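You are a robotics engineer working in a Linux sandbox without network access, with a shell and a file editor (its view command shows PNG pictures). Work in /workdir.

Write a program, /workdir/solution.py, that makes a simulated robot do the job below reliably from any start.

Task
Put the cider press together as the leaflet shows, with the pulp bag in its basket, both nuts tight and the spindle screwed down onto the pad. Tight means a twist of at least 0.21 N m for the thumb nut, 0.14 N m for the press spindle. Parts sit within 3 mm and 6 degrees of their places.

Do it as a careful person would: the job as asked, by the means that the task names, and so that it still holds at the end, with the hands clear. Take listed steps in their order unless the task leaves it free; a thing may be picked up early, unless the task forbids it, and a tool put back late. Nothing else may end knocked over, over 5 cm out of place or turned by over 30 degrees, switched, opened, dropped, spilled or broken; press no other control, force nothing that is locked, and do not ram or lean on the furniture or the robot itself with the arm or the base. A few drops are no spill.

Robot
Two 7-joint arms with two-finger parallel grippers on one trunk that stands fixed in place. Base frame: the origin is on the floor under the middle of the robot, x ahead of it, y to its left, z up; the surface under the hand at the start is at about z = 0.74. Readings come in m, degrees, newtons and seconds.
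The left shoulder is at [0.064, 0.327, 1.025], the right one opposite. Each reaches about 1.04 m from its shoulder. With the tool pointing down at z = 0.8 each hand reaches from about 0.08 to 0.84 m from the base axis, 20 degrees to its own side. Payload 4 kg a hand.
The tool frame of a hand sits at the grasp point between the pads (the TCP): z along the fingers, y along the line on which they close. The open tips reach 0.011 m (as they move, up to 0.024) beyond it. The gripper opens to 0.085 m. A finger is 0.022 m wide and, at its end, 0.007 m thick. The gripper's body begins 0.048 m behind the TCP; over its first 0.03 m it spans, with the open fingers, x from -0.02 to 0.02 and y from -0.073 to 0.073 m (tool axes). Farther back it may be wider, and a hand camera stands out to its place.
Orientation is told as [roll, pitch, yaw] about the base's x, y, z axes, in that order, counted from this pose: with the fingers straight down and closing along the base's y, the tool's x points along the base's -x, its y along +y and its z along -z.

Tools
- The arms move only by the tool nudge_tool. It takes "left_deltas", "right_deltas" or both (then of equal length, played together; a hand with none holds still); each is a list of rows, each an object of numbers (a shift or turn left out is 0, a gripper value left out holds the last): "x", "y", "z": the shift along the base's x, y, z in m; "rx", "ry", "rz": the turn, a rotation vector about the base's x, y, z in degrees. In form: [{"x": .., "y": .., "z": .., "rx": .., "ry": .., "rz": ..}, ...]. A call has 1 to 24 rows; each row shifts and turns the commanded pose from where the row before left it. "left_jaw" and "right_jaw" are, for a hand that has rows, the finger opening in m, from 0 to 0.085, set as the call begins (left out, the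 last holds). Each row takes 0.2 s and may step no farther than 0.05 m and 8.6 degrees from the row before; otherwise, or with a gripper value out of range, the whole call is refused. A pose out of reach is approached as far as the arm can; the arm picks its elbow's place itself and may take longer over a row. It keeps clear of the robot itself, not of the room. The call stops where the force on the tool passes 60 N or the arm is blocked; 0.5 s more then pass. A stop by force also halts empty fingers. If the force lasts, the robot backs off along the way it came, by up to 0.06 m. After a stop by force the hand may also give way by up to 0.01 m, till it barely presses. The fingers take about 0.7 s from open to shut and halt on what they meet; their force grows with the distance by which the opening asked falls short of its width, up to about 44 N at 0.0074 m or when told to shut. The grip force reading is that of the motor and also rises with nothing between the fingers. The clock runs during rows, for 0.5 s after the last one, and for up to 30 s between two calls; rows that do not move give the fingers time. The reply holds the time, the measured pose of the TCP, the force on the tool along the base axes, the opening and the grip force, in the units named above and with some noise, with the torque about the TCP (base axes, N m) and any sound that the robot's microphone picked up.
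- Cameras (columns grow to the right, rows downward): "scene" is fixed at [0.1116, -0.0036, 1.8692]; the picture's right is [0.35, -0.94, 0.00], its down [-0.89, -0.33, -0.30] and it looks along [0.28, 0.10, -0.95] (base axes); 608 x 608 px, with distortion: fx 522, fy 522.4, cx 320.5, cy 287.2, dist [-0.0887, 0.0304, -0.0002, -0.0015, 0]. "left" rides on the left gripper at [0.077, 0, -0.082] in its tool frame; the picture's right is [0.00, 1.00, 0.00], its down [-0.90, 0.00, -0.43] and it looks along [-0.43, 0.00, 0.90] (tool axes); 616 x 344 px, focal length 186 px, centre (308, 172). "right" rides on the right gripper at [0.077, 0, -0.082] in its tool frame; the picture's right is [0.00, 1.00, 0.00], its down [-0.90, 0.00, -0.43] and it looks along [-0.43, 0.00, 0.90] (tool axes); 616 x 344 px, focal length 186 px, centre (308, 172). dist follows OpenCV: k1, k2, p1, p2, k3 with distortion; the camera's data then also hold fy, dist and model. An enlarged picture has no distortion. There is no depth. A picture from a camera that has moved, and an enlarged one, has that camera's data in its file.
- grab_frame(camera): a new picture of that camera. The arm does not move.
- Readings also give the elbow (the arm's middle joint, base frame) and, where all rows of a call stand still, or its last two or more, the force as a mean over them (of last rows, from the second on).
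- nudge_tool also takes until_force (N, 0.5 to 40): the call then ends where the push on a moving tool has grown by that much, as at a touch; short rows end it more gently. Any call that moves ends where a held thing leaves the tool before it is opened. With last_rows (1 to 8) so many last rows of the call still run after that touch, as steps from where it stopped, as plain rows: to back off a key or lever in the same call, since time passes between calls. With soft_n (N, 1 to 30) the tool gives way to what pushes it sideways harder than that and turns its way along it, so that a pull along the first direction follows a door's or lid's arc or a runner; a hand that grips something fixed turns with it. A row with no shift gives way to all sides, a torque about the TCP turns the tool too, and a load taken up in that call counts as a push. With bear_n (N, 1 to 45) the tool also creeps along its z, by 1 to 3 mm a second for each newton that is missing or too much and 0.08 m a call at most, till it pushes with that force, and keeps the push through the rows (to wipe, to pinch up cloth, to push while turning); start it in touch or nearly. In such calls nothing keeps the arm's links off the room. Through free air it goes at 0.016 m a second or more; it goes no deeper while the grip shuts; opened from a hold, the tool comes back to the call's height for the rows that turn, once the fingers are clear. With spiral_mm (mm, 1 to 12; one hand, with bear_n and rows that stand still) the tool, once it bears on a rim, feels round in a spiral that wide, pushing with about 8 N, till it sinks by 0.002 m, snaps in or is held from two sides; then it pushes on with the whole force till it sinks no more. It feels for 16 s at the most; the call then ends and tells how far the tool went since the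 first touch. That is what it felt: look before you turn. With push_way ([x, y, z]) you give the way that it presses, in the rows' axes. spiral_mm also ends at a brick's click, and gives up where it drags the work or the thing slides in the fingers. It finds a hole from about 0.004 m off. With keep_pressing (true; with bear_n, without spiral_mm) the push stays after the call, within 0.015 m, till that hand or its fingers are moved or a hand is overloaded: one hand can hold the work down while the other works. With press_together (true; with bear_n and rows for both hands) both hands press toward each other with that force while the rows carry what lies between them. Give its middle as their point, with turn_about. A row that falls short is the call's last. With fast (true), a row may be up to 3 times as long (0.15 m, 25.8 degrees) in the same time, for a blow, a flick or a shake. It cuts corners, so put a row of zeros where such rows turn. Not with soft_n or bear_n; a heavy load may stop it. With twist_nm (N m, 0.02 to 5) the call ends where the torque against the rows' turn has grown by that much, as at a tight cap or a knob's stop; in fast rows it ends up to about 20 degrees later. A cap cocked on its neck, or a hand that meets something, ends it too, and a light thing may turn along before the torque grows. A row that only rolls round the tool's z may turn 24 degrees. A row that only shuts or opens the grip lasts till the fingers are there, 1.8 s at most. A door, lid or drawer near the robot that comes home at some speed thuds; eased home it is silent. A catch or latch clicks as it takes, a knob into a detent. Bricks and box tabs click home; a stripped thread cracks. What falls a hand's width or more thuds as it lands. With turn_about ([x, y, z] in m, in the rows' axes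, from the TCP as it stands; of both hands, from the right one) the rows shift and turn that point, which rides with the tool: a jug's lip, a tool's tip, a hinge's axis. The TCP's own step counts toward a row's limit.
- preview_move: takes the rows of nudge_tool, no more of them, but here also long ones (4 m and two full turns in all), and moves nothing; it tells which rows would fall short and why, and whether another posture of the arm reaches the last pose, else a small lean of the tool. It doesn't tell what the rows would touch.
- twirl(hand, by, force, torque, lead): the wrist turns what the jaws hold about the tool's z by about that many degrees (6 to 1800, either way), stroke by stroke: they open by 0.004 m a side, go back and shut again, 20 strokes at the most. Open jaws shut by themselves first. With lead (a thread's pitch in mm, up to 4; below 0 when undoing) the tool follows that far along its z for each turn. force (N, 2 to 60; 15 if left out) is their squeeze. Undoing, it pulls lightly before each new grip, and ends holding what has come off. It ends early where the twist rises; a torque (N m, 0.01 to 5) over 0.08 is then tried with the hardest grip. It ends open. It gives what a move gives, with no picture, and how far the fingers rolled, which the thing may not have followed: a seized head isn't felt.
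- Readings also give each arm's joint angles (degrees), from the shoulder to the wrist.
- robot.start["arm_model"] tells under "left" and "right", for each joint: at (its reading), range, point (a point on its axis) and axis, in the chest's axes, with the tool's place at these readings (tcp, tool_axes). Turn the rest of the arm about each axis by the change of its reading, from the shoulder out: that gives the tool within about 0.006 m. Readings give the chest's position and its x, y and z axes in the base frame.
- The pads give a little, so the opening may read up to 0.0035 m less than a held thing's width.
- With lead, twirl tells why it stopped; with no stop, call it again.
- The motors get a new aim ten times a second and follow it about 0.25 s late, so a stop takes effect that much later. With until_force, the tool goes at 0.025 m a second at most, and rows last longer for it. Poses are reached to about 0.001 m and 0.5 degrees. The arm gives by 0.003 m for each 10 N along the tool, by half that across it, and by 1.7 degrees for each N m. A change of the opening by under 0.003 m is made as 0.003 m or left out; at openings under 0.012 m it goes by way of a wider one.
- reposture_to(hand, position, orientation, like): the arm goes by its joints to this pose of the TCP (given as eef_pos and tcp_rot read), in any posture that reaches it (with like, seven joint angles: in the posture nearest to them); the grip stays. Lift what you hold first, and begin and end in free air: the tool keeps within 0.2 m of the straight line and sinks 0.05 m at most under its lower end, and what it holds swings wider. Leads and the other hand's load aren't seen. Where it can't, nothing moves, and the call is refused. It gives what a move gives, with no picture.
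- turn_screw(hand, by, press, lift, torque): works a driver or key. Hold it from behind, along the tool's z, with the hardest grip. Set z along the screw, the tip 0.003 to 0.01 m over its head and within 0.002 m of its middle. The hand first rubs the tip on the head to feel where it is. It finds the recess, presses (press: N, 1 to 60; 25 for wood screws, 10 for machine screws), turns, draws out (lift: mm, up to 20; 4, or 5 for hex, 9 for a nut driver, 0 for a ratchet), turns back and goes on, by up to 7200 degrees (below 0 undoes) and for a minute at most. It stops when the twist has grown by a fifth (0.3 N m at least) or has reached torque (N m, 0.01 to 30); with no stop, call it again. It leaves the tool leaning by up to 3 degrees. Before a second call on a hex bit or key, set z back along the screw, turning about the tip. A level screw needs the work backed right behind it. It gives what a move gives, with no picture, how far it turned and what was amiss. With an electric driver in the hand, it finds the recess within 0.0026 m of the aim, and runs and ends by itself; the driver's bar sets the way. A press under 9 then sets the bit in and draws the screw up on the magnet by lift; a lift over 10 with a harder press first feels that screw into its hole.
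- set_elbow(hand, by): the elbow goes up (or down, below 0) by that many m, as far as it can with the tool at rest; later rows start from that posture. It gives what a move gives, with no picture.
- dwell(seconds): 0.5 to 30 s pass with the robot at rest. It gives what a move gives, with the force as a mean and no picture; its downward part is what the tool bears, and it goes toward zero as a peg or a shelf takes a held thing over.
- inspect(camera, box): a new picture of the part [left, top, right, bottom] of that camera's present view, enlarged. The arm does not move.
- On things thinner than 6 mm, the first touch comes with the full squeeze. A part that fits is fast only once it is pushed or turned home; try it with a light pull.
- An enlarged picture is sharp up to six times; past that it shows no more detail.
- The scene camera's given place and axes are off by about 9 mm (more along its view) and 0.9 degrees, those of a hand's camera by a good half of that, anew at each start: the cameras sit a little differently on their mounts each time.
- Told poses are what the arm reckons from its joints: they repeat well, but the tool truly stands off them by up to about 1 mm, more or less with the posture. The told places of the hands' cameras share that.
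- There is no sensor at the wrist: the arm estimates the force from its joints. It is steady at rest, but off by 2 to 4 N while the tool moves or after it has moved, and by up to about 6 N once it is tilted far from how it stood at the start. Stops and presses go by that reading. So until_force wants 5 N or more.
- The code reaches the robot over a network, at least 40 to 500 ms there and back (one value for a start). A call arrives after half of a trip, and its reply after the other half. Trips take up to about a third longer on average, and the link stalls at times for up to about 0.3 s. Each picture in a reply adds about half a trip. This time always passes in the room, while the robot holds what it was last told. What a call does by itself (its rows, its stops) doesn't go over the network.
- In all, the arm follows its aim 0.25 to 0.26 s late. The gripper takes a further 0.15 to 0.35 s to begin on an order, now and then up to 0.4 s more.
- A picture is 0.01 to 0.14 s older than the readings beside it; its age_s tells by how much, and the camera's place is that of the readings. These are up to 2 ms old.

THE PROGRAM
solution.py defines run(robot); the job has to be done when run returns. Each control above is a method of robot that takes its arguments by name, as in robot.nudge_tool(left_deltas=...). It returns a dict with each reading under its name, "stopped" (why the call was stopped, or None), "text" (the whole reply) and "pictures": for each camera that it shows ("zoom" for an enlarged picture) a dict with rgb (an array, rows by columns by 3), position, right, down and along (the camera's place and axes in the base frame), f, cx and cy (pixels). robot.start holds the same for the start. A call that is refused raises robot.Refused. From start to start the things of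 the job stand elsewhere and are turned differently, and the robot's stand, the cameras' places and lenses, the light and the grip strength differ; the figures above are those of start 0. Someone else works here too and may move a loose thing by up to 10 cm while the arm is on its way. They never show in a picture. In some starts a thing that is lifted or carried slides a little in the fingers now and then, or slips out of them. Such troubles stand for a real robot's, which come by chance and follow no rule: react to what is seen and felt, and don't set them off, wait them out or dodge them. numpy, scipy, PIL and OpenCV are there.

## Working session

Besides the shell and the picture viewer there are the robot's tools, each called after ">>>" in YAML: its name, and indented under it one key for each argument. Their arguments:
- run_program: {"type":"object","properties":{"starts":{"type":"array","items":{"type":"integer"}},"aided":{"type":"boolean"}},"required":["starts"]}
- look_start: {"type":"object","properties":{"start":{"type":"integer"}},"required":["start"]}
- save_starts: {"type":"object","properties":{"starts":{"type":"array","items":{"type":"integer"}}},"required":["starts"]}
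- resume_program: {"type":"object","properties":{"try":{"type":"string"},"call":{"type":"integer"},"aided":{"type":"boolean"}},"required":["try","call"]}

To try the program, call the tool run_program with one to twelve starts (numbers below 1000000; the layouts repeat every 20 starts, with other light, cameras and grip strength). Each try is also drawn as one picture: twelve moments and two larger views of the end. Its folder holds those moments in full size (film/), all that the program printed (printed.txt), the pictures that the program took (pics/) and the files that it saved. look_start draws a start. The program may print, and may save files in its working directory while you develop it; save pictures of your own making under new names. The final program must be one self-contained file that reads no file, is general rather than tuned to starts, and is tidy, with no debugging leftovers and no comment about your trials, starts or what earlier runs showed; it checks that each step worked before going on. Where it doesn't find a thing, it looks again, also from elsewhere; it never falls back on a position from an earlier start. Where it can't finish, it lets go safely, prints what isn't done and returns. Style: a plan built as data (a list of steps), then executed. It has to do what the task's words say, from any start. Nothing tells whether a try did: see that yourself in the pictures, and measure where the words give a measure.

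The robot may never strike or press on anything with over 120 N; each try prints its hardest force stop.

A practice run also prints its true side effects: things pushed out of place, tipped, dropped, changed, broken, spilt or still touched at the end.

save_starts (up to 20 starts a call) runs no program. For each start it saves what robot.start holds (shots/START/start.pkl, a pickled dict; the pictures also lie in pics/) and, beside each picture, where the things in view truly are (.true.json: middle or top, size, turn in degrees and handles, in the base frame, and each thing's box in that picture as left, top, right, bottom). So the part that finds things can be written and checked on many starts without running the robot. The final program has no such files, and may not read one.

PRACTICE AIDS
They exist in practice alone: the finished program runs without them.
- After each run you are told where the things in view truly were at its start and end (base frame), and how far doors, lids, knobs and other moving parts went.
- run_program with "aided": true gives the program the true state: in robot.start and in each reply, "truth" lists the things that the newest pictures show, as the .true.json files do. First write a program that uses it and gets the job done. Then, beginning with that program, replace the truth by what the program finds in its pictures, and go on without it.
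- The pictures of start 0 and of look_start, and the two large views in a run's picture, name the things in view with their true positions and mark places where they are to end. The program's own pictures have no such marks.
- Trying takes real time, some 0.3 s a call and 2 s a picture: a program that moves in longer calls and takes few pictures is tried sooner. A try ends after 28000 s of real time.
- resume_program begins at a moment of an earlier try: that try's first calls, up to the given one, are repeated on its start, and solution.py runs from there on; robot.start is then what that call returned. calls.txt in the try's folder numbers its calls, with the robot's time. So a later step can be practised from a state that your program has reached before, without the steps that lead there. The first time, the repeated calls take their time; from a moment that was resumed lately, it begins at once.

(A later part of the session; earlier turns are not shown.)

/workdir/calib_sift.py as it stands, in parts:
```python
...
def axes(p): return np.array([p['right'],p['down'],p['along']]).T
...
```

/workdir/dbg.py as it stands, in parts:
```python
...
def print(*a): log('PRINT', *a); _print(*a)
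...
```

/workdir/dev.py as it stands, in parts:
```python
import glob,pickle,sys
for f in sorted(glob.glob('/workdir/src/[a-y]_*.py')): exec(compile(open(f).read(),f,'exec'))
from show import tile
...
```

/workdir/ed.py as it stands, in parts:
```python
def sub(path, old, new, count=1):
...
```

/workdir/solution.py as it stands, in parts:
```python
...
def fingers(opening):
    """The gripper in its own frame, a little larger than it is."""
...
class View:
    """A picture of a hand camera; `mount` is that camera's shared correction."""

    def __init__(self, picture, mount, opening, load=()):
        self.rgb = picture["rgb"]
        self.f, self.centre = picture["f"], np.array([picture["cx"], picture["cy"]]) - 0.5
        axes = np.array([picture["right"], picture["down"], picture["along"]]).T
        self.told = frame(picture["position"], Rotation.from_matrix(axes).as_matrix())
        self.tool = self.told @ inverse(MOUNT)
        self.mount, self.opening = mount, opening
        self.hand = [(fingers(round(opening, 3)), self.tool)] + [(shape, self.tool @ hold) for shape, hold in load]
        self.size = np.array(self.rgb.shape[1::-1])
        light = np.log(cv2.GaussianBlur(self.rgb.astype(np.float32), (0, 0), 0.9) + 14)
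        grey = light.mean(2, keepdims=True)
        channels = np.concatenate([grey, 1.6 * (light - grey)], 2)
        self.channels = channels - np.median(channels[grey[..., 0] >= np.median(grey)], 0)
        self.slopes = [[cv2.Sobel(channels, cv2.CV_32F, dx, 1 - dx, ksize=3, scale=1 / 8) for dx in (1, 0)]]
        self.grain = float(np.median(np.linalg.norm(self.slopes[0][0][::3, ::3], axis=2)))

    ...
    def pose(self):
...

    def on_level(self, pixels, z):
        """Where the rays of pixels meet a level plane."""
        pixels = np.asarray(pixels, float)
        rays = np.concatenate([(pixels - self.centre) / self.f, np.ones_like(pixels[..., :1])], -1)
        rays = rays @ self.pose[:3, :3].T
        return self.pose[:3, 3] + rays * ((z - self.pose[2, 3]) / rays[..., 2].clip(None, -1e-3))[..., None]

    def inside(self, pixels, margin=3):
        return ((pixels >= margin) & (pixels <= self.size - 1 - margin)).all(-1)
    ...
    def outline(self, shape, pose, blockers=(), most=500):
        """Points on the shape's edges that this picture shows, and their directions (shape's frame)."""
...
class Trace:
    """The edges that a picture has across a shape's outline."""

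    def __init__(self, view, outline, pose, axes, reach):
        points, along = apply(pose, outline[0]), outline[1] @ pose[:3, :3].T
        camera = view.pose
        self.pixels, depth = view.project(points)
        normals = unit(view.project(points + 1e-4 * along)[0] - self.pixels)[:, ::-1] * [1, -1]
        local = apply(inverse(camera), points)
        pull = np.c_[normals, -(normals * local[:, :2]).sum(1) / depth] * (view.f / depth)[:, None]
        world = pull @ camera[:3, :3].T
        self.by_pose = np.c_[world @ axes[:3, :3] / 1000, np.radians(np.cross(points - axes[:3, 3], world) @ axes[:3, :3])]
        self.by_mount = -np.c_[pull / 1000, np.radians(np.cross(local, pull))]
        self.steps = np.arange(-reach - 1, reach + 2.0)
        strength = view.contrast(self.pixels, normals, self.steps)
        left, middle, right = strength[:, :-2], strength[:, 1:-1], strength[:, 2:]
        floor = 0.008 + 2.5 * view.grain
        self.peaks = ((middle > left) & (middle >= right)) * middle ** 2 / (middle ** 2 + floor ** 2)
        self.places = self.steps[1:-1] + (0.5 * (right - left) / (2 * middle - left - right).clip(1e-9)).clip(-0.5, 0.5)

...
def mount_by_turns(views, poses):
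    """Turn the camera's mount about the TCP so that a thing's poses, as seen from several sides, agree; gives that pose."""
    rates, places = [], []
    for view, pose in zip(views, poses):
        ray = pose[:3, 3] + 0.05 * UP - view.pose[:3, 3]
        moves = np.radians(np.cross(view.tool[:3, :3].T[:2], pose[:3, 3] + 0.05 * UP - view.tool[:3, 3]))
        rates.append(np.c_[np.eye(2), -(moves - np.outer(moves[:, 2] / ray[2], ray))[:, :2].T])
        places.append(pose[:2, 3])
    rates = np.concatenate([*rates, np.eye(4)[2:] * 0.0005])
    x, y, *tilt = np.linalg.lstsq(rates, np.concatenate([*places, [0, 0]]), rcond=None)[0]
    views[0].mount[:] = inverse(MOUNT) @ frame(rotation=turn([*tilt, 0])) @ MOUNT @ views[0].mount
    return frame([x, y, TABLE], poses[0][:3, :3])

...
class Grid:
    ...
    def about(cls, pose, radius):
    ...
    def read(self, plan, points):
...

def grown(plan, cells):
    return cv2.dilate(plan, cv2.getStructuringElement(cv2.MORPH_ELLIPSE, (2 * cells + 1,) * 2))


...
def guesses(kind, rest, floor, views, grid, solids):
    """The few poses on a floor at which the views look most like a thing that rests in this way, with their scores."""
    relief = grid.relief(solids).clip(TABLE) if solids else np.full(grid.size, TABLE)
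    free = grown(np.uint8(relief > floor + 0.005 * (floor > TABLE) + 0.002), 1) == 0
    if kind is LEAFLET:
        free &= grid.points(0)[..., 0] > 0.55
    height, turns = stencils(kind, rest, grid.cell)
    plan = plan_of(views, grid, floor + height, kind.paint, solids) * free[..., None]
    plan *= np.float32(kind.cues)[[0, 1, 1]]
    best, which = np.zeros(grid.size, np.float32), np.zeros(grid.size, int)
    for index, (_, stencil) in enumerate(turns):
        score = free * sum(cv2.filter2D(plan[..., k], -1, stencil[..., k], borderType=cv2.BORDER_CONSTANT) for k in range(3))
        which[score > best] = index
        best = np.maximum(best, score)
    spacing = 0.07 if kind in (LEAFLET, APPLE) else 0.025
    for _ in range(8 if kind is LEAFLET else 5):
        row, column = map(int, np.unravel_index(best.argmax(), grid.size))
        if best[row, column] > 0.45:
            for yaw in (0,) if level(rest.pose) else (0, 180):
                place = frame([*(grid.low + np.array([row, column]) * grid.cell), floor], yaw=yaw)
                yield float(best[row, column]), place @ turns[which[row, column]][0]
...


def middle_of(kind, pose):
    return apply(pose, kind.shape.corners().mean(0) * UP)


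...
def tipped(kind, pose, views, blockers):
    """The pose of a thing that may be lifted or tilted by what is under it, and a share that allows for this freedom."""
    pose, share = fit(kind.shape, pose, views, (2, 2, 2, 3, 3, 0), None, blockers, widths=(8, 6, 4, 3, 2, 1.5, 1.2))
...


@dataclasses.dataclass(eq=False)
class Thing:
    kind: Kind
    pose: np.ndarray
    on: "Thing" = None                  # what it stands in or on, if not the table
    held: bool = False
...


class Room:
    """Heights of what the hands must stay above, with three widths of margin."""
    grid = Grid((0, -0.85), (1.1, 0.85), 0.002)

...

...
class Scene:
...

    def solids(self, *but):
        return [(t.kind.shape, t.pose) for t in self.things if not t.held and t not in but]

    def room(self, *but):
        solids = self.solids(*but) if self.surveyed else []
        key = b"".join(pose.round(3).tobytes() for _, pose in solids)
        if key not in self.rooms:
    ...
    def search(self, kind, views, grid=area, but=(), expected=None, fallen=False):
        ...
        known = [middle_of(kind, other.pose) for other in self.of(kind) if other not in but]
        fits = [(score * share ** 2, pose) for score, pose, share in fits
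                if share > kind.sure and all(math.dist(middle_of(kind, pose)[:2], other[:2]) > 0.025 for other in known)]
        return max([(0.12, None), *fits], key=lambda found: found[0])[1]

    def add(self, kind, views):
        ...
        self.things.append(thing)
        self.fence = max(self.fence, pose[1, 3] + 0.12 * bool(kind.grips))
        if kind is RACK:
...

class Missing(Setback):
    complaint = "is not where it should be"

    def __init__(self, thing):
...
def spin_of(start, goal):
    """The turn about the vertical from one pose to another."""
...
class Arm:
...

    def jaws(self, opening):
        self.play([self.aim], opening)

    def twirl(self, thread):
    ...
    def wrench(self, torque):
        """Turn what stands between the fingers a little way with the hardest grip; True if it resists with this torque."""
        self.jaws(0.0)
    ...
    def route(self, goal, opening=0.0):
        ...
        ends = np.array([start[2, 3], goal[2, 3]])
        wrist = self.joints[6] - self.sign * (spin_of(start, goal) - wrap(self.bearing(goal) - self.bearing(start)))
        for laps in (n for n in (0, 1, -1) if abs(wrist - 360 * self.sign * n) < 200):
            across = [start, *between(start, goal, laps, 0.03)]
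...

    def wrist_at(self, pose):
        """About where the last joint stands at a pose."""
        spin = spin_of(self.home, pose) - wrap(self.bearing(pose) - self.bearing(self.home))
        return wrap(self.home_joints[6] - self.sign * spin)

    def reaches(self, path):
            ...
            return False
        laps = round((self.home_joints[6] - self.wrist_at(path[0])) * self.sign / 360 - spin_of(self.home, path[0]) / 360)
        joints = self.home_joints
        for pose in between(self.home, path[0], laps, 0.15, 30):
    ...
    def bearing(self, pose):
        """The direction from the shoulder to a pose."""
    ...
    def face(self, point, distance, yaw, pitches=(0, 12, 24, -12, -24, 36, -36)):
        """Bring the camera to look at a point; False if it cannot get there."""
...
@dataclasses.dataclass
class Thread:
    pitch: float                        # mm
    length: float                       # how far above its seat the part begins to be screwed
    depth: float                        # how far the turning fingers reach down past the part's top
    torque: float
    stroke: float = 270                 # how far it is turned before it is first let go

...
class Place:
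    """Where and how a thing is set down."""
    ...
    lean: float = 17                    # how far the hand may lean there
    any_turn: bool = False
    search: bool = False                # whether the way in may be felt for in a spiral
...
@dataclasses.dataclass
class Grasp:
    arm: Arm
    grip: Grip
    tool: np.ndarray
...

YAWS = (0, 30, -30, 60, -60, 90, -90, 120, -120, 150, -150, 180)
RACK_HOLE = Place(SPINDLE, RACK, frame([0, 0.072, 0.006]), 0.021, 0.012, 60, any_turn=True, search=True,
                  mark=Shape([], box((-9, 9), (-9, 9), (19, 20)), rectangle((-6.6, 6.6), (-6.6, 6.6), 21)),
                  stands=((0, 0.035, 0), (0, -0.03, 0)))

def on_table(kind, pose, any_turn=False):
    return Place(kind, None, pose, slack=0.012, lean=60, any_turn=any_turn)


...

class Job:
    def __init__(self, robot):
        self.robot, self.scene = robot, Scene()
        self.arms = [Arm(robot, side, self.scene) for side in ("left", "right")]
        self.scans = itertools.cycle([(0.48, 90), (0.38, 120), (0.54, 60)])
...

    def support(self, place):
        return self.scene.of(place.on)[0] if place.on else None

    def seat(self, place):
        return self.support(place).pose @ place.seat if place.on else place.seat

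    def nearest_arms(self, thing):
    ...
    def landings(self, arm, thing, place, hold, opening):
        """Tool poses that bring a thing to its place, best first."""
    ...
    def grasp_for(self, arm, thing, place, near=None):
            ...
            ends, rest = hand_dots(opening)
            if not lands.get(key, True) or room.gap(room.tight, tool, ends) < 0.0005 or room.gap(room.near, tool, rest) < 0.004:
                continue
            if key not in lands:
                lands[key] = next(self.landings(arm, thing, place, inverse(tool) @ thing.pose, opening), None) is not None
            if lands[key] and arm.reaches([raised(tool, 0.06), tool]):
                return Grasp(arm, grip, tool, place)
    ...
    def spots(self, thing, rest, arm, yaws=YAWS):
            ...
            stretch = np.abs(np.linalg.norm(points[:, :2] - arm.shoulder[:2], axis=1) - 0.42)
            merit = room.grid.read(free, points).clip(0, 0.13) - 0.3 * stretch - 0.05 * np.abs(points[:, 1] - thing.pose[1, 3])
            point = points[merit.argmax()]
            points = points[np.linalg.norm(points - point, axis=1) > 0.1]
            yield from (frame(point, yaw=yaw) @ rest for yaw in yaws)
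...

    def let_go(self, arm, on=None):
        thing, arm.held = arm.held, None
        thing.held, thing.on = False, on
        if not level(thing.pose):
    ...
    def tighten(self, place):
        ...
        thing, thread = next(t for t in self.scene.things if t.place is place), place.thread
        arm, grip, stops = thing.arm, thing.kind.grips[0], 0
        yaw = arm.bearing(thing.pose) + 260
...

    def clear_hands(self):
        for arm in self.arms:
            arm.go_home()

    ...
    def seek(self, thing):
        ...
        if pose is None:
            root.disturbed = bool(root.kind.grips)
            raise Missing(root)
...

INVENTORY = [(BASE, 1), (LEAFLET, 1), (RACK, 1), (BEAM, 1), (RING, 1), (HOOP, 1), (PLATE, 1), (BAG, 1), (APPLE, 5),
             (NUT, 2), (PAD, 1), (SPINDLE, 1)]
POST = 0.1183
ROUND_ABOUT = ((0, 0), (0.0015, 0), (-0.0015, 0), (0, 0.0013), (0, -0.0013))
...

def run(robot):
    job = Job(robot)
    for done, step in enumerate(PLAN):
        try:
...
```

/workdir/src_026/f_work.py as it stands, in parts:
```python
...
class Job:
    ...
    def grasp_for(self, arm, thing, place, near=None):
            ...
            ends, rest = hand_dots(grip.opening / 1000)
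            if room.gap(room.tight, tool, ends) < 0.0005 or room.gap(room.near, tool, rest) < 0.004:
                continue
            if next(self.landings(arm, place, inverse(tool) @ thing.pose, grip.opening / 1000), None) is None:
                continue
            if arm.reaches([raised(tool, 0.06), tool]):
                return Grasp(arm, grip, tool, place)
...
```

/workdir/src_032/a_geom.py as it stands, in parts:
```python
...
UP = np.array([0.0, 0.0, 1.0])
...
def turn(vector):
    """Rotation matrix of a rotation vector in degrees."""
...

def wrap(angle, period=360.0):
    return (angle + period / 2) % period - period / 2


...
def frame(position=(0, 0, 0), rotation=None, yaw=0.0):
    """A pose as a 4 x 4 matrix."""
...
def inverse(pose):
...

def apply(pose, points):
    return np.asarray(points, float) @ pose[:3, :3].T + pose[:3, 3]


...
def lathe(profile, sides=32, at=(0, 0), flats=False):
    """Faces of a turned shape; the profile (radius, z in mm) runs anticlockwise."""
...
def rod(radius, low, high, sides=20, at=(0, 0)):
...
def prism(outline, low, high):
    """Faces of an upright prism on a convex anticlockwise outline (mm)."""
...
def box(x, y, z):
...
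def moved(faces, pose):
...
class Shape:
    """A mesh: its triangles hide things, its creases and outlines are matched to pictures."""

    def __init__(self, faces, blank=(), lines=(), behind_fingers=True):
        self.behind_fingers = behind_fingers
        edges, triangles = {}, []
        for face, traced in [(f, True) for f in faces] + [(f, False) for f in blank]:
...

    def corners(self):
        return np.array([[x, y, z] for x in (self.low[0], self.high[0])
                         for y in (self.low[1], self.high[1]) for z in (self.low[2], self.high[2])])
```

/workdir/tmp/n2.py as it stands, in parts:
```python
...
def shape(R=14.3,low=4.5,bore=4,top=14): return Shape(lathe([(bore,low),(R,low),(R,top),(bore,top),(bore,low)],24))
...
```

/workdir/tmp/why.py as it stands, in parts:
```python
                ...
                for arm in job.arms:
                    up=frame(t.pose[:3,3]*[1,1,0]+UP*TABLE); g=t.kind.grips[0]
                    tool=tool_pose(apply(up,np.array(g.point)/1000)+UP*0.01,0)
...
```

```bash
cd /workdir && cat > src/b_parts.py <<'EOF'
# ---------------------------------------------------------------- shapes of the parts (mm, z from the underside)

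POST = 118.3                            # from the middle of the base to a post
RACK_SLOTS = [frame([x, y, 0.006]) for y in (-0.0225, 0.0225) for x in (-0.099, -0.033, 0.033, 0.099)]


def loop(points):
    """Lines drawn round a level outline."""
    points = np.asarray(points, float) / 1000
    return [((points[k - 1], points[k]), UP) for k in range(len(points))]


def circle(radius, z, at=(0, 0)):
    angles = np.radians(np.arange(0, 360, 15))
    return loop(np.c_[at[0] + radius * np.cos(angles), at[1] + radius * np.sin(angles), np.full(len(angles), z)])


def rectangle(x, y, z):
    return loop([(x[0], y[0], z), (x[1], y[0], z), (x[1], y[1], z), (x[0], y[1], z)])


def base_shape():
    """A round tray with an octagonal boss, a spout toward -y and two posts that end in studs."""
    floor, rim, arm = 36, 50, 29
    wall = lathe([(89, floor), (92, rim), (88, rim), (84, floor)], 24)
    wall = [face for face in wall if not (face[:, 1].mean() < 0 and abs(face[:, 0].mean()) < 0.015)]
    faces = lathe([(44.5, 39), (43.2, 42), (0, 42)], 8, flats=True)
    blank = wall + rod(89, floor - 6, floor, 24) + box((-15, 15), (-114, -85), (floor - 4, rim - 0.5))
    lines = [(ends, normal) for ends, normal in circle(92, rim) + circle(88, rim) if ends[0][1] + ends[1][1] > -0.172]
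    for side in (-1, 1):
        faces += lathe([(7, arm), (7, 157), (4, 157), (4, 181), (3, 182), (0, 182)], 16, (side * POST, 0))
        blank += box(sorted((side * 85, side * 134)), (-15, 15), (arm - 8, arm))
        lines += rectangle((side * 96, side * 134), (-15, 15), arm)[1:]
        lines += loop([(side * 14.5, -92, rim), (side * 14.5, -114, rim)])[1:]
    return Shape(faces, blank, lines)


def ring_shape():
    lines = [(apply(frame(yaw=22.5 + 45 * k), ends), normal)
             for k in range(8) for ends, normal in rectangle((48, 60), (-18, 18), 24)]
    return Shape(lathe([(45.5, 0), (62.5, 0), (62.5, 24), (45.5, 24), (45.5, 0)], 8, flats=True), lines=lines)


def pockets_shape():
    return Shape([face for k in range(8) for face in moved(box((49, 59), (-17, 17), (0, 24)), frame(yaw=22.5 + 45 * k))])


def hoop_shape():
    outside = lathe([(65.5, 0), (62.5, 6), (62.5, 21), (49.6, 21), (49.6, 18)], 8, flats=True)
    return Shape(outside, lathe([(49.6, 18), (59.5, 18), (59.5, 6), (65.5, 0)], 8, flats=True))


def stave_shape():
    sections = [(15.65, 3.65, 0), (16.5, 4.5, 1.3), (16.5, 4.5, 90.7), (15.65, 3.65, 92)]
    rings = [np.array([(-x, -y, z), (x, -y, z), (x, y, z), (-x, y, z)]) / 1000 for x, y, z in sections]
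    walls = [np.array([a[k - 1], a[k], b[k], b[k - 1]]) for a, b in zip(rings, rings[1:]) for k in range(4)]
    return Shape(walls + [rings[-1], rings[0][::-1]])


def bag_shape():
    body, knot = lathe([(37.3, 0), (40.3, 8), (40.3, 54), (33.3, 63)], 24), lathe([(7, 71), (10.8, 88), (0, 88)], 16)
    return Shape(body + knot, lathe([(33.3, 63), (7, 63), (7, 71)], 24))


def plate_shape():
    return Shape(lathe([(16.8, 0), (45.5, 0), (46.5, 1), (46.5, 12), (25.2, 12), (25.2, 30.2), (16.8, 30.2),
                        (16.8, 0)]))


def pad_shape():
    return Shape(lathe([(0, 0), (16, 0), (16, 6.7), (22, 6.7), (22, 15.6), (0, 15.6)]), lines=circle(7.4, 15.6))


def beam_shape():
    half = [(30, -17), (134, -12), (134, 12), (30, 17)]
    lines = circle(13, 16) + circle(6.3, 16) + circle(4.7, 16, (POST, 0)) + circle(4.7, 16, (-POST, 0))
    return Shape(prism(half + [(-x, -y) for x, y in half], 0, 16), lines=lines)


def nut_shape():
    return Shape(lathe([(4.4, 0), (8.6, 0), (8.6, 4.2), (14.7, 4.2), (14.7, 14), (4.4, 14), (4.4, 0)], 24))


def spindle_shape():
    screw = lathe([(0, 0), (4.8, 0), (5.8, 1), (5.8, 64), (12.3, 64), (12.3, 84), (11.3, 85), (0, 85)], 20)
    return Shape(screw + moved(rod(4, -40, 40, 14), frame([0, 0, 0.075], turn([0, 90, 0]))))


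def studs_shape(xs, low, top):
    return Shape([face for x in xs for face in lathe([(4, low), (4, top - 1), (3, top), (0, top)], 16, (x, 0))])


def rack_shape():
    """A block with eight slots and a square hole."""
    lines = rectangle((-6.6, 6.6), (65.4, 78.6), 27)
    for slot in RACK_SLOTS:
        lines += [(apply(slot, ends), normal) for ends, normal in rectangle((-16.8, 16.8), (-4.8, 4.8), 21)]
    return Shape(box((-135.5, 135.5), (-47, 92), (0, 27)), lines=lines)


def leaflet_shape():
    """A sloping sheet, ruled into panels."""
    slope = frame(rotation=turn([0, -60, 0]))
    rules = [((8, y, 0), (272, y, 0)) for y in range(-200, 201, 100)]
    rules += [((x, -200, 0), (x, 200, 0)) for x in range(96, 273, 88)]
    lines = [ends for ends, _ in rectangle((0, 320), (-210, 210), 0)[1:]] + list(np.array(rules) / 1000)
    strips = [box((x, x + 10), (-210, 210), (-1, 0))[4] for x in range(0, 320, 10)]
    return Shape([], moved(strips, slope), [(apply(slope, ends), slope[:3, 2]) for ends in lines])


def apple_shape(height):
    return Shape(lathe([(0, 0), (25, 3), (39, 22), (41, 42), (35, height - 17), (18, height - 4), (0, height)], 16))


# ---------------------------------------------------------------- shapes of a hand (mm, in the tool's frame)

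def reach_of_tips(opening):
    """How far the finger tips stand beyond the TCP at this opening (both in m)."""
    return math.sqrt(0.0575 ** 2 - (opening / 2 - 0.0055) ** 2) - 0.0332


def mirrored(half_width, y, z):
    """Faces of a box on one finger and of its like on the other."""
    return [face for side in (-1, 1) for face in box((-half_width, half_width), sorted(side * np.array(y)), z)]


def pads_shape(opening):
    gap, tip = 500 * opening, 1000 * reach_of_tips(opening)
    return Shape(mirrored(11, (gap, gap + 7.2), (tip - 37.5, tip - 1.5)), behind_fingers=False)


@functools.lru_cache(None)
def gripper_shape(opening):
    """The gripper as it hides things from its camera, a little larger than it is."""
    gap, tip = 500 * opening, 1000 * reach_of_tips(opening)
    return Shape([], box((-22, 22), (-40, 40), (-120, -48))
                 + mirrored(12, (gap - 0.7, gap + 8.5), (tip - 39, tip))
                 + mirrored(9, (gap + 6, gap + 16), (tip - 45, tip - 4))
                 + mirrored(21, (gap, gap + 22), (tip - 60, tip - 36))
                 + mirrored(21, (gap, 75), (-80, tip - 52)))


@functools.lru_cache(None)
def hand_dots(opening):
    """Points on the fingers' ends, and on the rest of the hand with its wrist and camera."""
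    gap, tip = 500 * opening, 1000 * reach_of_tips(opening)
    ends = mirrored(11, (gap, gap + 7.5), (tip - 38, tip)) + mirrored(8, (gap + 7, gap + 13), (tip - 38, tip - 9))
    links = (mirrored(20, (gap, gap + 22), (tip - 55, tip - 38)) + mirrored(20, (gap, gap + 32), (tip - 70, tip - 47))
             + mirrored(20, (gap, 62 + gap / 4), (-95, tip - 70)))
    body = box((-21, 21), (-42, 42), (-78, -48)) + rod(46, -300, -78, 12) + box((40, 112), (-24, 24), (-125, -68))
    return Shape([], ends).dots(0.004), Shape([], body + links).dots(0.012)


# ---------------------------------------------------------------- kinds of things

@dataclasses.dataclass
class Grip:
    """A way to take a thing between the fingers (mm, in the thing's frame)."""
    point: tuple
    across: np.ndarray                  # the line on which the fingers close
    width: float
    opening: float                      # on the way to it and from it
    depth: float                        # how far the fingers reach down past the point
    pitches: tuple = (0, 8, -8, 16, -16, 24, -24, 36, -36)


@dataclasses.dataclass(eq=False)
class Rest:
    """A way in which a thing may stand or lie, and how it is then taken."""
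    pose: np.ndarray
    grips: list


@dataclasses.dataclass(eq=False)
class Kind:
    """A sort of thing: what it looks like, how it may lie on the table and how it is taken."""
    name: str
    shape: Shape
    period: float                       # the turn after which it looks the same; 0 if it is round
    cues: tuple                         # weights of paint and of edges in the search for it
    paint: tuple = None                 # hue, its spread and the saturation; None for dark grey
    painted: Shape = None               # the portion that has the paint, if it is not the whole
    sought: Shape = None                # the portion by which it is sought, if it is not the whole
    sure: float = 0.5                   # the share of its outline that has to match the pictures
    vague: float = 8                    # how far off (mm) the first guess at its place may be
    grip: Grip = None                   # for when it is upright; None for what is never taken
    upsets: tuple = ()                  # its other rests, first that on its side
    play: tuple = (1.5, 0.3, 2, 0, 0, 0)    # how it may shift (mm) and turn (degrees) between the fingers

    @functools.cached_property
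    def dots(self):
        return self.shape.dots(0.012)

    @functools.cached_property
    def rests(self):
        return [Rest(np.eye(4), [self.grip]), *self.upsets]

    def rest_at(self, pose):
        """The rest that a pose is nearest to."""
        up = pose[2, :3]
        return min(self.rests, key=lambda rest: abs(rest.pose[2, 2] - up[2]) - abs(rest.pose[2, :2] @ up[:2]) / 2)

    def turns(self):
        """The turns about its axis that leave it the same."""
        return [frame(yaw=yaw) for yaw in np.arange(0, 360, self.period or 15)]


X_AXIS, Y_AXIS, Z_AXIS = np.eye(3)
FLAT = turn([0, 0, 22.5]) @ X_AXIS      # the direction of an octagon's first flat
ON_SIDE, OVER = turn([90, 0, 0]), turn([0, 180, 0])
SLANTS = (45, -45, 52, -52, 38, -38, 58, -58)
GREEN = (148, 42, 0.26)
LOOSE = (1, 0.5, 2, 1, 2, 0.5)


def turning_grips(point, width, opening, depth):
    """A slanting grip, with which a thing can be given a quarter turn, and a straight one to carry it elsewhere."""
    return [Grip(point, X_AXIS, width, opening, depth, pitches) for pitches in (SLANTS, Grip.pitches)]


def disc_upsets(low, high, width, opening):
    """A disc whose rim lies between these heights: on its side, and upside down."""
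    by_rim = turning_grips((0, 0, (low + high) / 2), width, opening, 9.5)
    by_faces = Grip((0, 0, high / 2), Z_AXIS, high, high + 12, 5)
    return [Rest(frame([0, high / 2000, width / 2000], ON_SIDE), [*by_rim, by_faces]),
            Rest(frame(UP * high / 1000, OVER), by_rim)]


def stave_upset(roll, across, width, height):
    """A stave that lies on one of its long sides."""
    grips = [Grip((0, 0, 70), across, width, width + 15, 8, SLANTS)]
    grips += [Grip((0, 0, z), across, width, width + gap, 8) for gap in (15, 8) for z in (46, 78, 14)]
    return Rest(frame([0, 0.046, height / 2000], ON_SIDE @ turn([0, 0, roll])), grips)


def spindle_upset():
    """A spindle that lies on its tip and its head; it is taken by the screw or by the bar."""
    grips = [Grip((0, 0, 35), X_AXIS, 11.6, 24, 10, SLANTS)]
    grips += [Grip((0, 0, z), X_AXIS, 11.6, 22, 10) for z in (48, 30, 14)]
    grips += [Grip((x, 0, 75), Z_AXIS, 8, 20, 10) for x in (28, -28)]
    return Rest(frame([0, 0.074, 0.0056], turn([84.1, 0, 0])), grips)


BASE = Kind("press base", base_shape(), 360, cues=(0.75, 0.75), paint=GREEN, sure=0.4)
RACK = Kind("rack", rack_shape(), 360, cues=(0.7, 0.7), paint=(10, 15, 0.35))
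LEAFLET = Kind("leaflet", leaflet_shape(), 360, cues=(0, 1.7), sought=Shape(box((0, 5), (-210, 210), (0, 4))), sure=0.3)
APPLE = Kind("apple", apple_shape(130), 0, cues=(1.5, 0), paint=(28, 30, 0.5), sought=apple_shape(80))
RING = Kind("pocket ring", ring_shape(), 45, cues=(2, 1), painted=pockets_shape(),
            grip=Grip(54 * FLAT + 24 * UP, FLAT, 17, 32, 15.5), play=LOOSE)
STAVE = Kind("stave", stave_shape(), 180, cues=(0.8, 0.8), paint=(38, 12, 0.35),
             grip=Grip((0, 0, 92), Y_AXIS, 9, 22, 28), play=(0, 0.3, 2, 0, 0, 0),
             upsets=[stave_upset(0, X_AXIS, 33, 9), stave_upset(90, Y_AXIS, 9, 33)])
HOOP = Kind("top hoop", hoop_shape(), 45, cues=(0, 2), grip=Grip(56 * FLAT + 21 * UP, FLAT, 13, 28, 11), play=LOOSE)
BAG = Kind("pulp bag", bag_shape(), 0, cues=(1, 1), paint=(39, 12, 0.16), vague=28,
           grip=Grip((0, 0, 88), Y_AXIS, 20, 38, 20),
           upsets=[Rest(frame([0, 0.044, 0.041], ON_SIDE), turning_grips((0, 0, 80), 20, 38, 12))])
PLATE = Kind("pressing plate", plate_shape(), 0, cues=(0.67, 0.67), paint=(28, 9, 0.33),
             grip=Grip((0, 0, 30), Y_AXIS, 50, 62, 15.5),
             upsets=[Rest(frame([0, 0.015, 0.0465], ON_SIDE), turning_grips((0, 0, 24), 50, 62, 10)),
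                     Rest(frame([0, 0, 0.0302], OVER), turning_grips((31.6, 0, 0), 29.7, 40, 10))])
PAD = Kind("pressure pad", pad_shape(), 0, cues=(0.62, 0.62), paint=GREEN,
           grip=Grip((0, 0, 16), Y_AXIS, 44, 58, 7.5), upsets=disc_upsets(6.7, 15.6, 44, 58))
BEAM = Kind("cross beam", beam_shape(), 180, cues=(0.67, 0.67), paint=GREEN,
            grip=Grip((0, 0, 16), Y_AXIS, 34, 50, 14), play=LOOSE)
NUT = Kind("thumb nut", nut_shape(), 0, cues=(0.52, 0.52), paint=(50, 12, 0.6),
           grip=Grip((0, 0, 14), Y_AXIS, 28.6, 44, 12), upsets=disc_upsets(4.2, 14, 28.6, 44))
SPINDLE = Kind("spindle", spindle_shape(), 180, cues=(1, 1), paint=GREEN, painted=Shape(rod(12.3, 64, 85)),
               grip=Grip((0, 0, 85), turn([0, 0, 29]) @ Y_AXIS, 24.6, 42, 17), play=(1, 0.5, 2, 1, 2, 3),
               upsets=[spindle_upset()])

EOF
cat > src/g_plan.py <<'EOF'
# ---------------------------------------------------------------- the plan

@dataclasses.dataclass
class Step:
    """One line of the plan: a method of Job and what it is given."""
    text: str
    action: callable
    details: tuple = ()


def fitting(text, kind, on, seat, **options):
    """The step that sets a part down at its place."""
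    return Step(text, Job.fit_part, (Place(kind, on, seat, **options),))


def screwing(name, kind, on, seat, **options):
    """The two steps that screw a part home."""
    details = (Place(kind, on, seat, lean=9, any_turn=True, **options),)
    return Step(f"start {name} on its thread", Job.fit_part, details), Step(f"tighten {name}", Job.tighten, details)


ROUND_ABOUT = ((0, 0), (0.0015, 0), (-0.0015, 0), (0, 0.0013), (0, -0.0013))
POCKETS = [frame(yaw=22.5 + 45 * k) @ frame([0.054, 0, 0.004], yaw=90) for k in range(8)]
ON_STUD = dict(lead=0.003, slack=0.005, search=True, mark=studs_shape([0], 0, 10),
               stands=((-0.02, 0.012, 0), (-0.014, -0.004, 0)),
               thread=Thread(pitch=1.25, length=0.0075, depth=0.0105, torque=0.4))
PLAN = [
    Step("find the parts", Job.survey),
    fitting("set the pocket ring round the boss", RING, BASE, frame([0, 0, 0.036]), lead=0.006, search=True),
    *[fitting(f"stand stave {number} in its pocket", STAVE, RING, pocket, lead=0.02, slack=0.006, aims=ROUND_ABOUT)
      for number, pocket in enumerate(POCKETS, 1)],
    fitting("set the top hoop on the staves", HOOP, RING, frame([0, 0, 0.078]), lead=0.018, slack=0.009),
    fitting("put the pulp bag in the basket", BAG, BASE, frame([0, 0, 0.042]), lead=0.09, slack=0.005),
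    fitting("lay the pressing plate on the bag", PLATE, BASE, frame([0, 0, 0.108]), lead=0.03),
    fitting("set the pressure pad on the plate", PAD, PLATE, frame([0, 0, 0.024]), lead=0.007, aims=ROUND_ABOUT),
    fitting("lay the cross beam over the studs", BEAM, BASE, frame([0, 0, 0.156]), lead=0.025, search=True,
            mark=studs_shape([-POST, POST], 2, 26), stands=((0.025, 0.045, 0), (0.015, -0.045, 0))),
    *screwing("the first thumb nut", NUT, BEAM, frame([POST / 1000, 0, 0.016]), **ON_STUD),
    *screwing("the second thumb nut", NUT, BEAM, frame([-POST / 1000, 0, 0.016]), **ON_STUD),
    *screwing("the spindle", SPINDLE, BEAM, frame([0, 0, -0.0078]), lead=0.006, aims=ROUND_ABOUT,
              thread=Thread(pitch=4, length=0.0178, depth=0.0048, torque=0.3)),
    Step("take the hands away", Job.clear_hands),
]

EOF
cat > tmp/e11.py <<'EOF'
from ed import sub
s=open('src/a_geom.py').read()
open('src/a_geom.py','w').write('''"""Puts the cider press together with two arms and their hand cameras.

Every part has a mesh. The hand cameras are calibrated against the finger pads and the press base, the parts are
found by their paint and edges, and each pose is refined by laying the mesh's outline on the pictures. PLAN, at the
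end of the file, lists the steps. Each step checks its result by sight or touch, and after a setback the robot
looks again and repeats it. Poses are 4 x 4 matrices in the base frame; units are m and degrees unless mm are named.
"""
'''+s.rstrip('\n')+'\n\n')
sub('a','''    """A mesh: its triangles hide things, its creases and outlines are matched to pictures."""
''','''    """A mesh: its triangles hide things, its creases and outlines are matched to pictures.

    Blank faces hide things but have no edges of their own; lines are edges that are only drawn on it.
    """
''')
sub('a','''def wrap(angle, period=360.0):
''','''def wrap(angle, period=360.0):
    """The angle brought within half a period of zero."""
''')
sub('a','''def apply(pose, points):
''','''def apply(pose, points):
    """Points of a pose's own frame, told in the frame that the pose is in."""
''')
sub('a','''    def corners(self):
        return np.array([[x, y, z] for x in (self.low[0], self.high[0])
                         for y in (self.low[1], self.high[1]) for z in (self.low[2], self.high[2])])
''','''    def corners(self):
        """The corners of the box round it."""
        return np.array(list(itertools.product(*zip(self.low, self.high))))
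''')
sub('c','''        self.hand = [(fingers(round(opening, 3)), self.tool)] + [(shape, self.tool @ hold) for shape, hold in load]
''','''        self.hand = [(gripper_shape(round(opening, 3)), self.tool)]
        self.hand += [(shape, self.tool @ hold) for shape, hold in load]
''')
sub('c','''    def on_level(self, pixels, z):
        """Where the rays of pixels meet a level plane."""
        pixels = np.asarray(pixels, float)
        rays = np.concatenate([(pixels - self.centre) / self.f, np.ones_like(pixels[..., :1])], -1)
        rays = rays @ self.pose[:3, :3].T
        return self.pose[:3, 3] + rays * ((z - self.pose[2, 3]) / rays[..., 2].clip(None, -1e-3))[..., None]

''','')
sub('c','''    """A picture of a hand camera; `mount` is that camera's shared correction."""''','''    """A picture of a hand camera; mount corrects that camera's told place and is shared by all its views."""''')
sub('c','''        self.by_pose = np.c_[world @ axes[:3, :3] / 1000, np.radians(np.cross(points - axes[:3, 3], world) @ axes[:3, :3])]
''','''        moments = np.radians(np.cross(points - axes[:3, 3], world))
        self.by_pose = np.c_[world @ axes[:3, :3] / 1000, moments @ axes[:3, :3]]
''')
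sub('c','''    """The edges that a picture has across a shape's outline."""''','''    """The edges that a picture has across a shape's outline.

    by_pose and by_mount tell how many pixels each point of the outline moves for a mm or a degree.
    """''')
sub('c','''    """Turn the camera's mount about the TCP so that a thing's poses, as seen from several sides, agree; gives that pose."""''',
 '''    """Turn the camera's mount about the TCP till a thing's poses, seen from several sides, agree; gives that pose."""''')
sub('d','''        score = free * sum(cv2.filter2D(plan[..., k], -1, stencil[..., k], borderType=cv2.BORDER_CONSTANT) for k in range(3))
''','''        score = free * sum(cv2.filter2D(plan[..., k], -1, stencil[..., k], borderType=cv2.BORDER_CONSTANT)
                           for k in range(3))
''')
sub('d','''    """The pose of a thing that may be lifted or tilted by what is under it, and a share that allows for this freedom."""''',
 '''    """The pose of a thing that may be lifted or tilted by what is under it; its share is marked down for that."""''')
sub('d','''        fits = [(score * share ** 2, pose) for score, pose, share in fits
                if share > kind.sure and all(math.dist(middle_of(kind, pose)[:2], other[:2]) > 0.025 for other in known)]
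''','''        fits = [(score * share ** 2, pose) for score, pose, share in fits
                if share > kind.sure and all(math.dist(middle_of(kind, pose)[:2], at[:2]) > 0.025 for at in known)]
''')
sub('d','0.12 * bool(kind.grips)','0.12 * bool(kind.grip)')
sub('d','''class Thing:
''','''class Thing:
    """One thing on the table, as far as it is known."""
''')
sub('d','''def grown(plan, cells):
''','''def grown(plan, cells):
    """A plan in which each cell has the greatest value that lies within so many cells of it."""
''')
sub('d','''def middle_of(kind, pose):
''','''def middle_of(kind, pose):
    """The point halfway up a thing's axis."""
''')
sub('d','''    def solids(self, *but):
''','''    def solids(self, *but):
        """Shapes and poses of all that stands about."""
''')
sub('d','''    def room(self, *but):
''','''    def room(self, *but):
        """The heights of these solids; till the table has been surveyed, one safe height."""
''')
sub('d','''    """Heights of what the hands must stay above, with three widths of margin."""''','''    """Heights of what the arms must stay above, with margins from tight to vast."""''')
sub('e','''        wrist = self.joints[6] - self.sign * (spin_of(start, goal) - wrap(self.bearing(goal) - self.bearing(start)))
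''','''        wrist = self.joints[6] + self.wrist_turn(start, goal)
''')
sub('e','''    def wrist_at(self, pose):
        """About where the last joint stands at a pose."""
        spin = spin_of(self.home, pose) - wrap(self.bearing(pose) - self.bearing(self.home))
        return wrap(self.home_joints[6] - self.sign * spin)
''','''    def wrist_turn(self, start, goal):
        """About how far the last joint turns on the short way from one pose to another."""
        return self.sign * (wrap(self.bearing(goal) - self.bearing(start)) - spin_of(start, goal))

    def wrist_at(self, pose):
        """About where the last joint stands at a pose."""
        return wrap(self.home_joints[6] + self.wrist_turn(self.home, pose))
''')
sub('e','''        laps = round((self.home_joints[6] - self.wrist_at(path[0])) * self.sign / 360 - spin_of(self.home, path[0]) / 360)
''','''        laps = round(((self.home_joints[6] - self.wrist_at(path[0])) * self.sign - spin_of(self.home, path[0])) / 360)
''')
sub('e','''        """Turn what stands between the fingers a little way with the hardest grip; True if it resists with this torque."""''',
 '''        """Turn what stands between the fingers a little with the hardest grip; True if it bears this torque."""''')
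sub('e','''class Missing(Setback):
''','''class Missing(Setback):
    """A thing has to be looked for again."""
''')
sub('e','''    def jaws(self, opening):
''','''    def jaws(self, opening):
        """Open or shut the fingers while the hand stays."""
''')
sub('f','''class Thread:
''','''class Thread:
    """How a part is screwed home."""
''')
sub('f','''    torque: float
    stroke''','''    torque: float                       # N m, well above what the task asks for
    stroke''')
sub('f','''class Grasp:
''','''class Grasp:
    """An arm, its grip and tool pose for taking a thing, and the place to which that lets it go."""
''')
sub('f','''def on_table(kind, pose, any_turn=False):
''','''def on_table(kind, pose, any_turn=False):
    """A place where a thing is set down for the time being."""
''')
sub('f','''class Job:
    def __init__''','''class Job:
    """The two arms at work on the press."""

    def __init__''')
sub('f','''YAWS = (0,''','''INVENTORY = [(BASE, 1), (LEAFLET, 1), (RACK, 1), (BEAM, 1), (RING, 1), (HOOP, 1), (PLATE, 1), (BAG, 1), (APPLE, 5),
             (NUT, 2), (PAD, 1), (SPINDLE, 1)]
YAWS = (0,''')
sub('f','''RACK_HOLE = Place(SPINDLE, RACK, frame([0, 0.072, 0.006]), 0.021, 0.012, 60, any_turn=True, search=True,
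                  mark=''','''RACK_HOLE = Place(SPINDLE, RACK, frame([0, 0.072, 0.006]), lead=0.021, slack=0.012, lean=60, any_turn=True, search=True,
                  mark=''')
sub('f','''            if not lands.get(key, True) or room.gap(room.tight, tool, ends) < 0.0005 or room.gap(room.near, tool, rest) < 0.004:
                continue
            if key not in lands:
                lands[key] = next(self.landings(arm, thing, place, inverse(tool) @ thing.pose, opening), None) is not None
''','''            if room.gap(room.tight, tool, ends) < 0.0005 or room.gap(room.near, tool, rest) < 0.004:
                continue
            if key not in lands:
                lands[key] = any(True for _ in self.landings(arm, thing, place, inverse(tool) @ thing.pose, opening))
''')
sub('f','''            merit = room.grid.read(free, points).clip(0, 0.13) - 0.3 * stretch - 0.05 * np.abs(points[:, 1] - thing.pose[1, 3])
            point = points[merit.argmax()]
''','''            way = np.abs(points[:, 1] - thing.pose[1, 3])
            point = points[np.argmax(room.grid.read(free, points).clip(0, 0.13) - 0.3 * stretch - 0.05 * way)]
''')
sub('f','thing.kind.grips[0], 0','thing.kind.grip, 0')
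sub('f','bool(root.kind.grips)','bool(root.kind.grip)')
sub('f','''    def support(self, place):
''','''    def support(self, place):
        """The thing that a place is on, or None for the table."""
''')
sub('f','''    def seat(self, place):
''','''    def seat(self, place):
        """The pose of a place in the base frame."""
''')
sub('f','''    def let_go(self, arm, on=None):
''','''    def let_go(self, arm, on=None):
        """Open the fingers and take the hand off a thing."""
''')
sub('f','''    def clear_hands(self):
''','''    def clear_hands(self):
        """Send both arms aside."""
''')
sub('z','''def run(robot):
''','''def run(robot):
    """Carry out the plan; where a step cannot be done, let go safely and tell what is left."""
''')
for f in ('c_view','d_find','e_arm','f_work'):
    s=open(f'src/{f}.py').read().rstrip('\n')+'\n\n'; open(f'src/{f}.py','w').write(s)
sub('b','''    return Shape([face for k in range(8) for face in moved(box((49, 59), (-17, 17), (0, 24)), frame(yaw=22.5 + 45 * k))])''',
'''    pocket = box((49, 59), (-17, 17), (0, 24))
    return Shape([face for k in range(8) for face in moved(pocket, frame(yaw=22.5 + 45 * k))])''')
EOF
./py tmp/e11.py; sed -i 's/t.kind.grips\[0\]/t.kind.grip/' tmp/why.py; ./build.py final; awk 'length>120{print FNR": "length}' solution.py; wc -l solution.py
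cat > tmp/same.py <<'EOF'
import glob,numpy as np,sys,types
def load(d):
    m=types.ModuleType(d); sys.modules[d]=m
    exec(compile('\n'.join(open(f).read() for f in sorted(glob.glob(d+'/[a-y]_*.py'))),d,'exec'),m.__dict__); return m
A,B=load('src_032'),load('src')
def key(a): a=np.round(np.asarray(a).reshape(len(a),-1),7)+0; return a[np.lexsort(a.T)] if len(a) else a
def same(a,b):
    if a is None or b is None: return a is b
    return all(getattr(a,k).shape==getattr(b,k).shape and (not len(getattr(a,k)) or np.allclose(key(getattr(a,k)),key(getattr(b,k)))) for k in ('triangles','ends','normals'))
for n,a in vars(A).items():
    if isinstance(a,A.Kind):
        b=getattr(B,n); bad=[k for k in ('shape','painted','sought') if not same(getattr(a,k),getattr(b,k))]+[k for k in ('name','period','cues','paint','sure','vague','play') if getattr(a,k)!=getattr(b,k)]
        if a.grips and repr([(r.pose.round(6),r.grips) for r in a.rests])!=repr([(r.pose.round(6),r.grips) for r in b.rests]): bad.append('rests')
        print(n,bad,end='; ')
for o in (0,0.03,0.085): print(same(A.fingers(o),B.gripper_shape(o)),same(A.pads_shape(o),B.pads_shape(o)),[np.allclose(key(x),key(y)) if len(x)==len(y) else (len(x),len(y)) for x,y in zip(A.hand_dots(o),B.hand_dots(o))])
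for a,b in zip(A.PLAN,B.PLAN):
    if a.details:
        p,q=a.details[0],b.details[0]
        ok=np.allclose(p.seat,q.seat) and same(p.mark,q.mark) and all(repr(getattr(p,k))==repr(getattr(q,k)) for k in ('lead','slack','lean','any_turn','search','aims','stands','thread')) and p.kind.name==q.kind.name and p.on.name==q.on.name and a.text==b.text
        if not ok: print('DIFF',a.text)
print(len(A.PLAN),len(B.PLAN))
EOF
./py tmp/same.py
```

```text
1894 solution.py
BASE []; RACK []; LEAFLET []; APPLE []; RING []; STAVE []; HOOP []; BAG []; PLATE []; PAD []; BEAM []; NUT []; SPINDLE []; True False [True, True]
True True [True, True]
True True [True, True]
22 22
```

```bash
cd /workdir && ls && wc -l solution.py && cat build.py && ls runs | tail -20
```

```text
L
S
body.py
build.py
calib_sift.py
dbg.py
dev.py
ed.py
explib.py
explib2.py
mont.py
pics
py
runs
shots
show.py
solution.py
src
src_026
src_029
src_032
start0
tmp
1894 solution.py
#!/usr/bin/env python3
"""build.py [final] | [last=K] [resume=runs/xxx:K] [extra=file]"""
import sys,glob,pickle,zlib,base64
a=dict(x.split('=') if '=' in x else (x,1) for x in sys.argv[1:])
s='\n'.join(open(f).read() for f in sorted(glob.glob('/workdir/src/[a-z]_*.py')))
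if 'final' not in a:
    s+=open('/workdir/dbg.py').read()
    if 'last' in a: s+=f"\nLAST={a['last']}\n"
    if 'skip' in a: s+='\nSKIP=True\n'
    if 'resume' in a:
        d,k=a['resume'].split(':'); sn=pickle.load(open(d+'/log.pkl','rb'))['snaps'][int(k)]
        if 'call' in a: sn['n']=int(a['call']); sn['sync']=True
        s+=f"\nRESUME={base64.b64encode(zlib.compress(pickle.dumps(sn)))!r}\n"; print('resume at call',sn['n'])
    if 'extra' in a: s+=open(a['extra']).read()
open('/workdir/solution.py','w').write(s); compile(s,'solution.py','exec')
028_start44
028_start45
028_start46
028_start51
028_start52
029_start41
029_start42
029_start43
029_start44
029_start45
029_start46
029_start47
029_start48
029_start49
029_start50
029_start53
029_start54
030_start43
031_start54
032_start45
```

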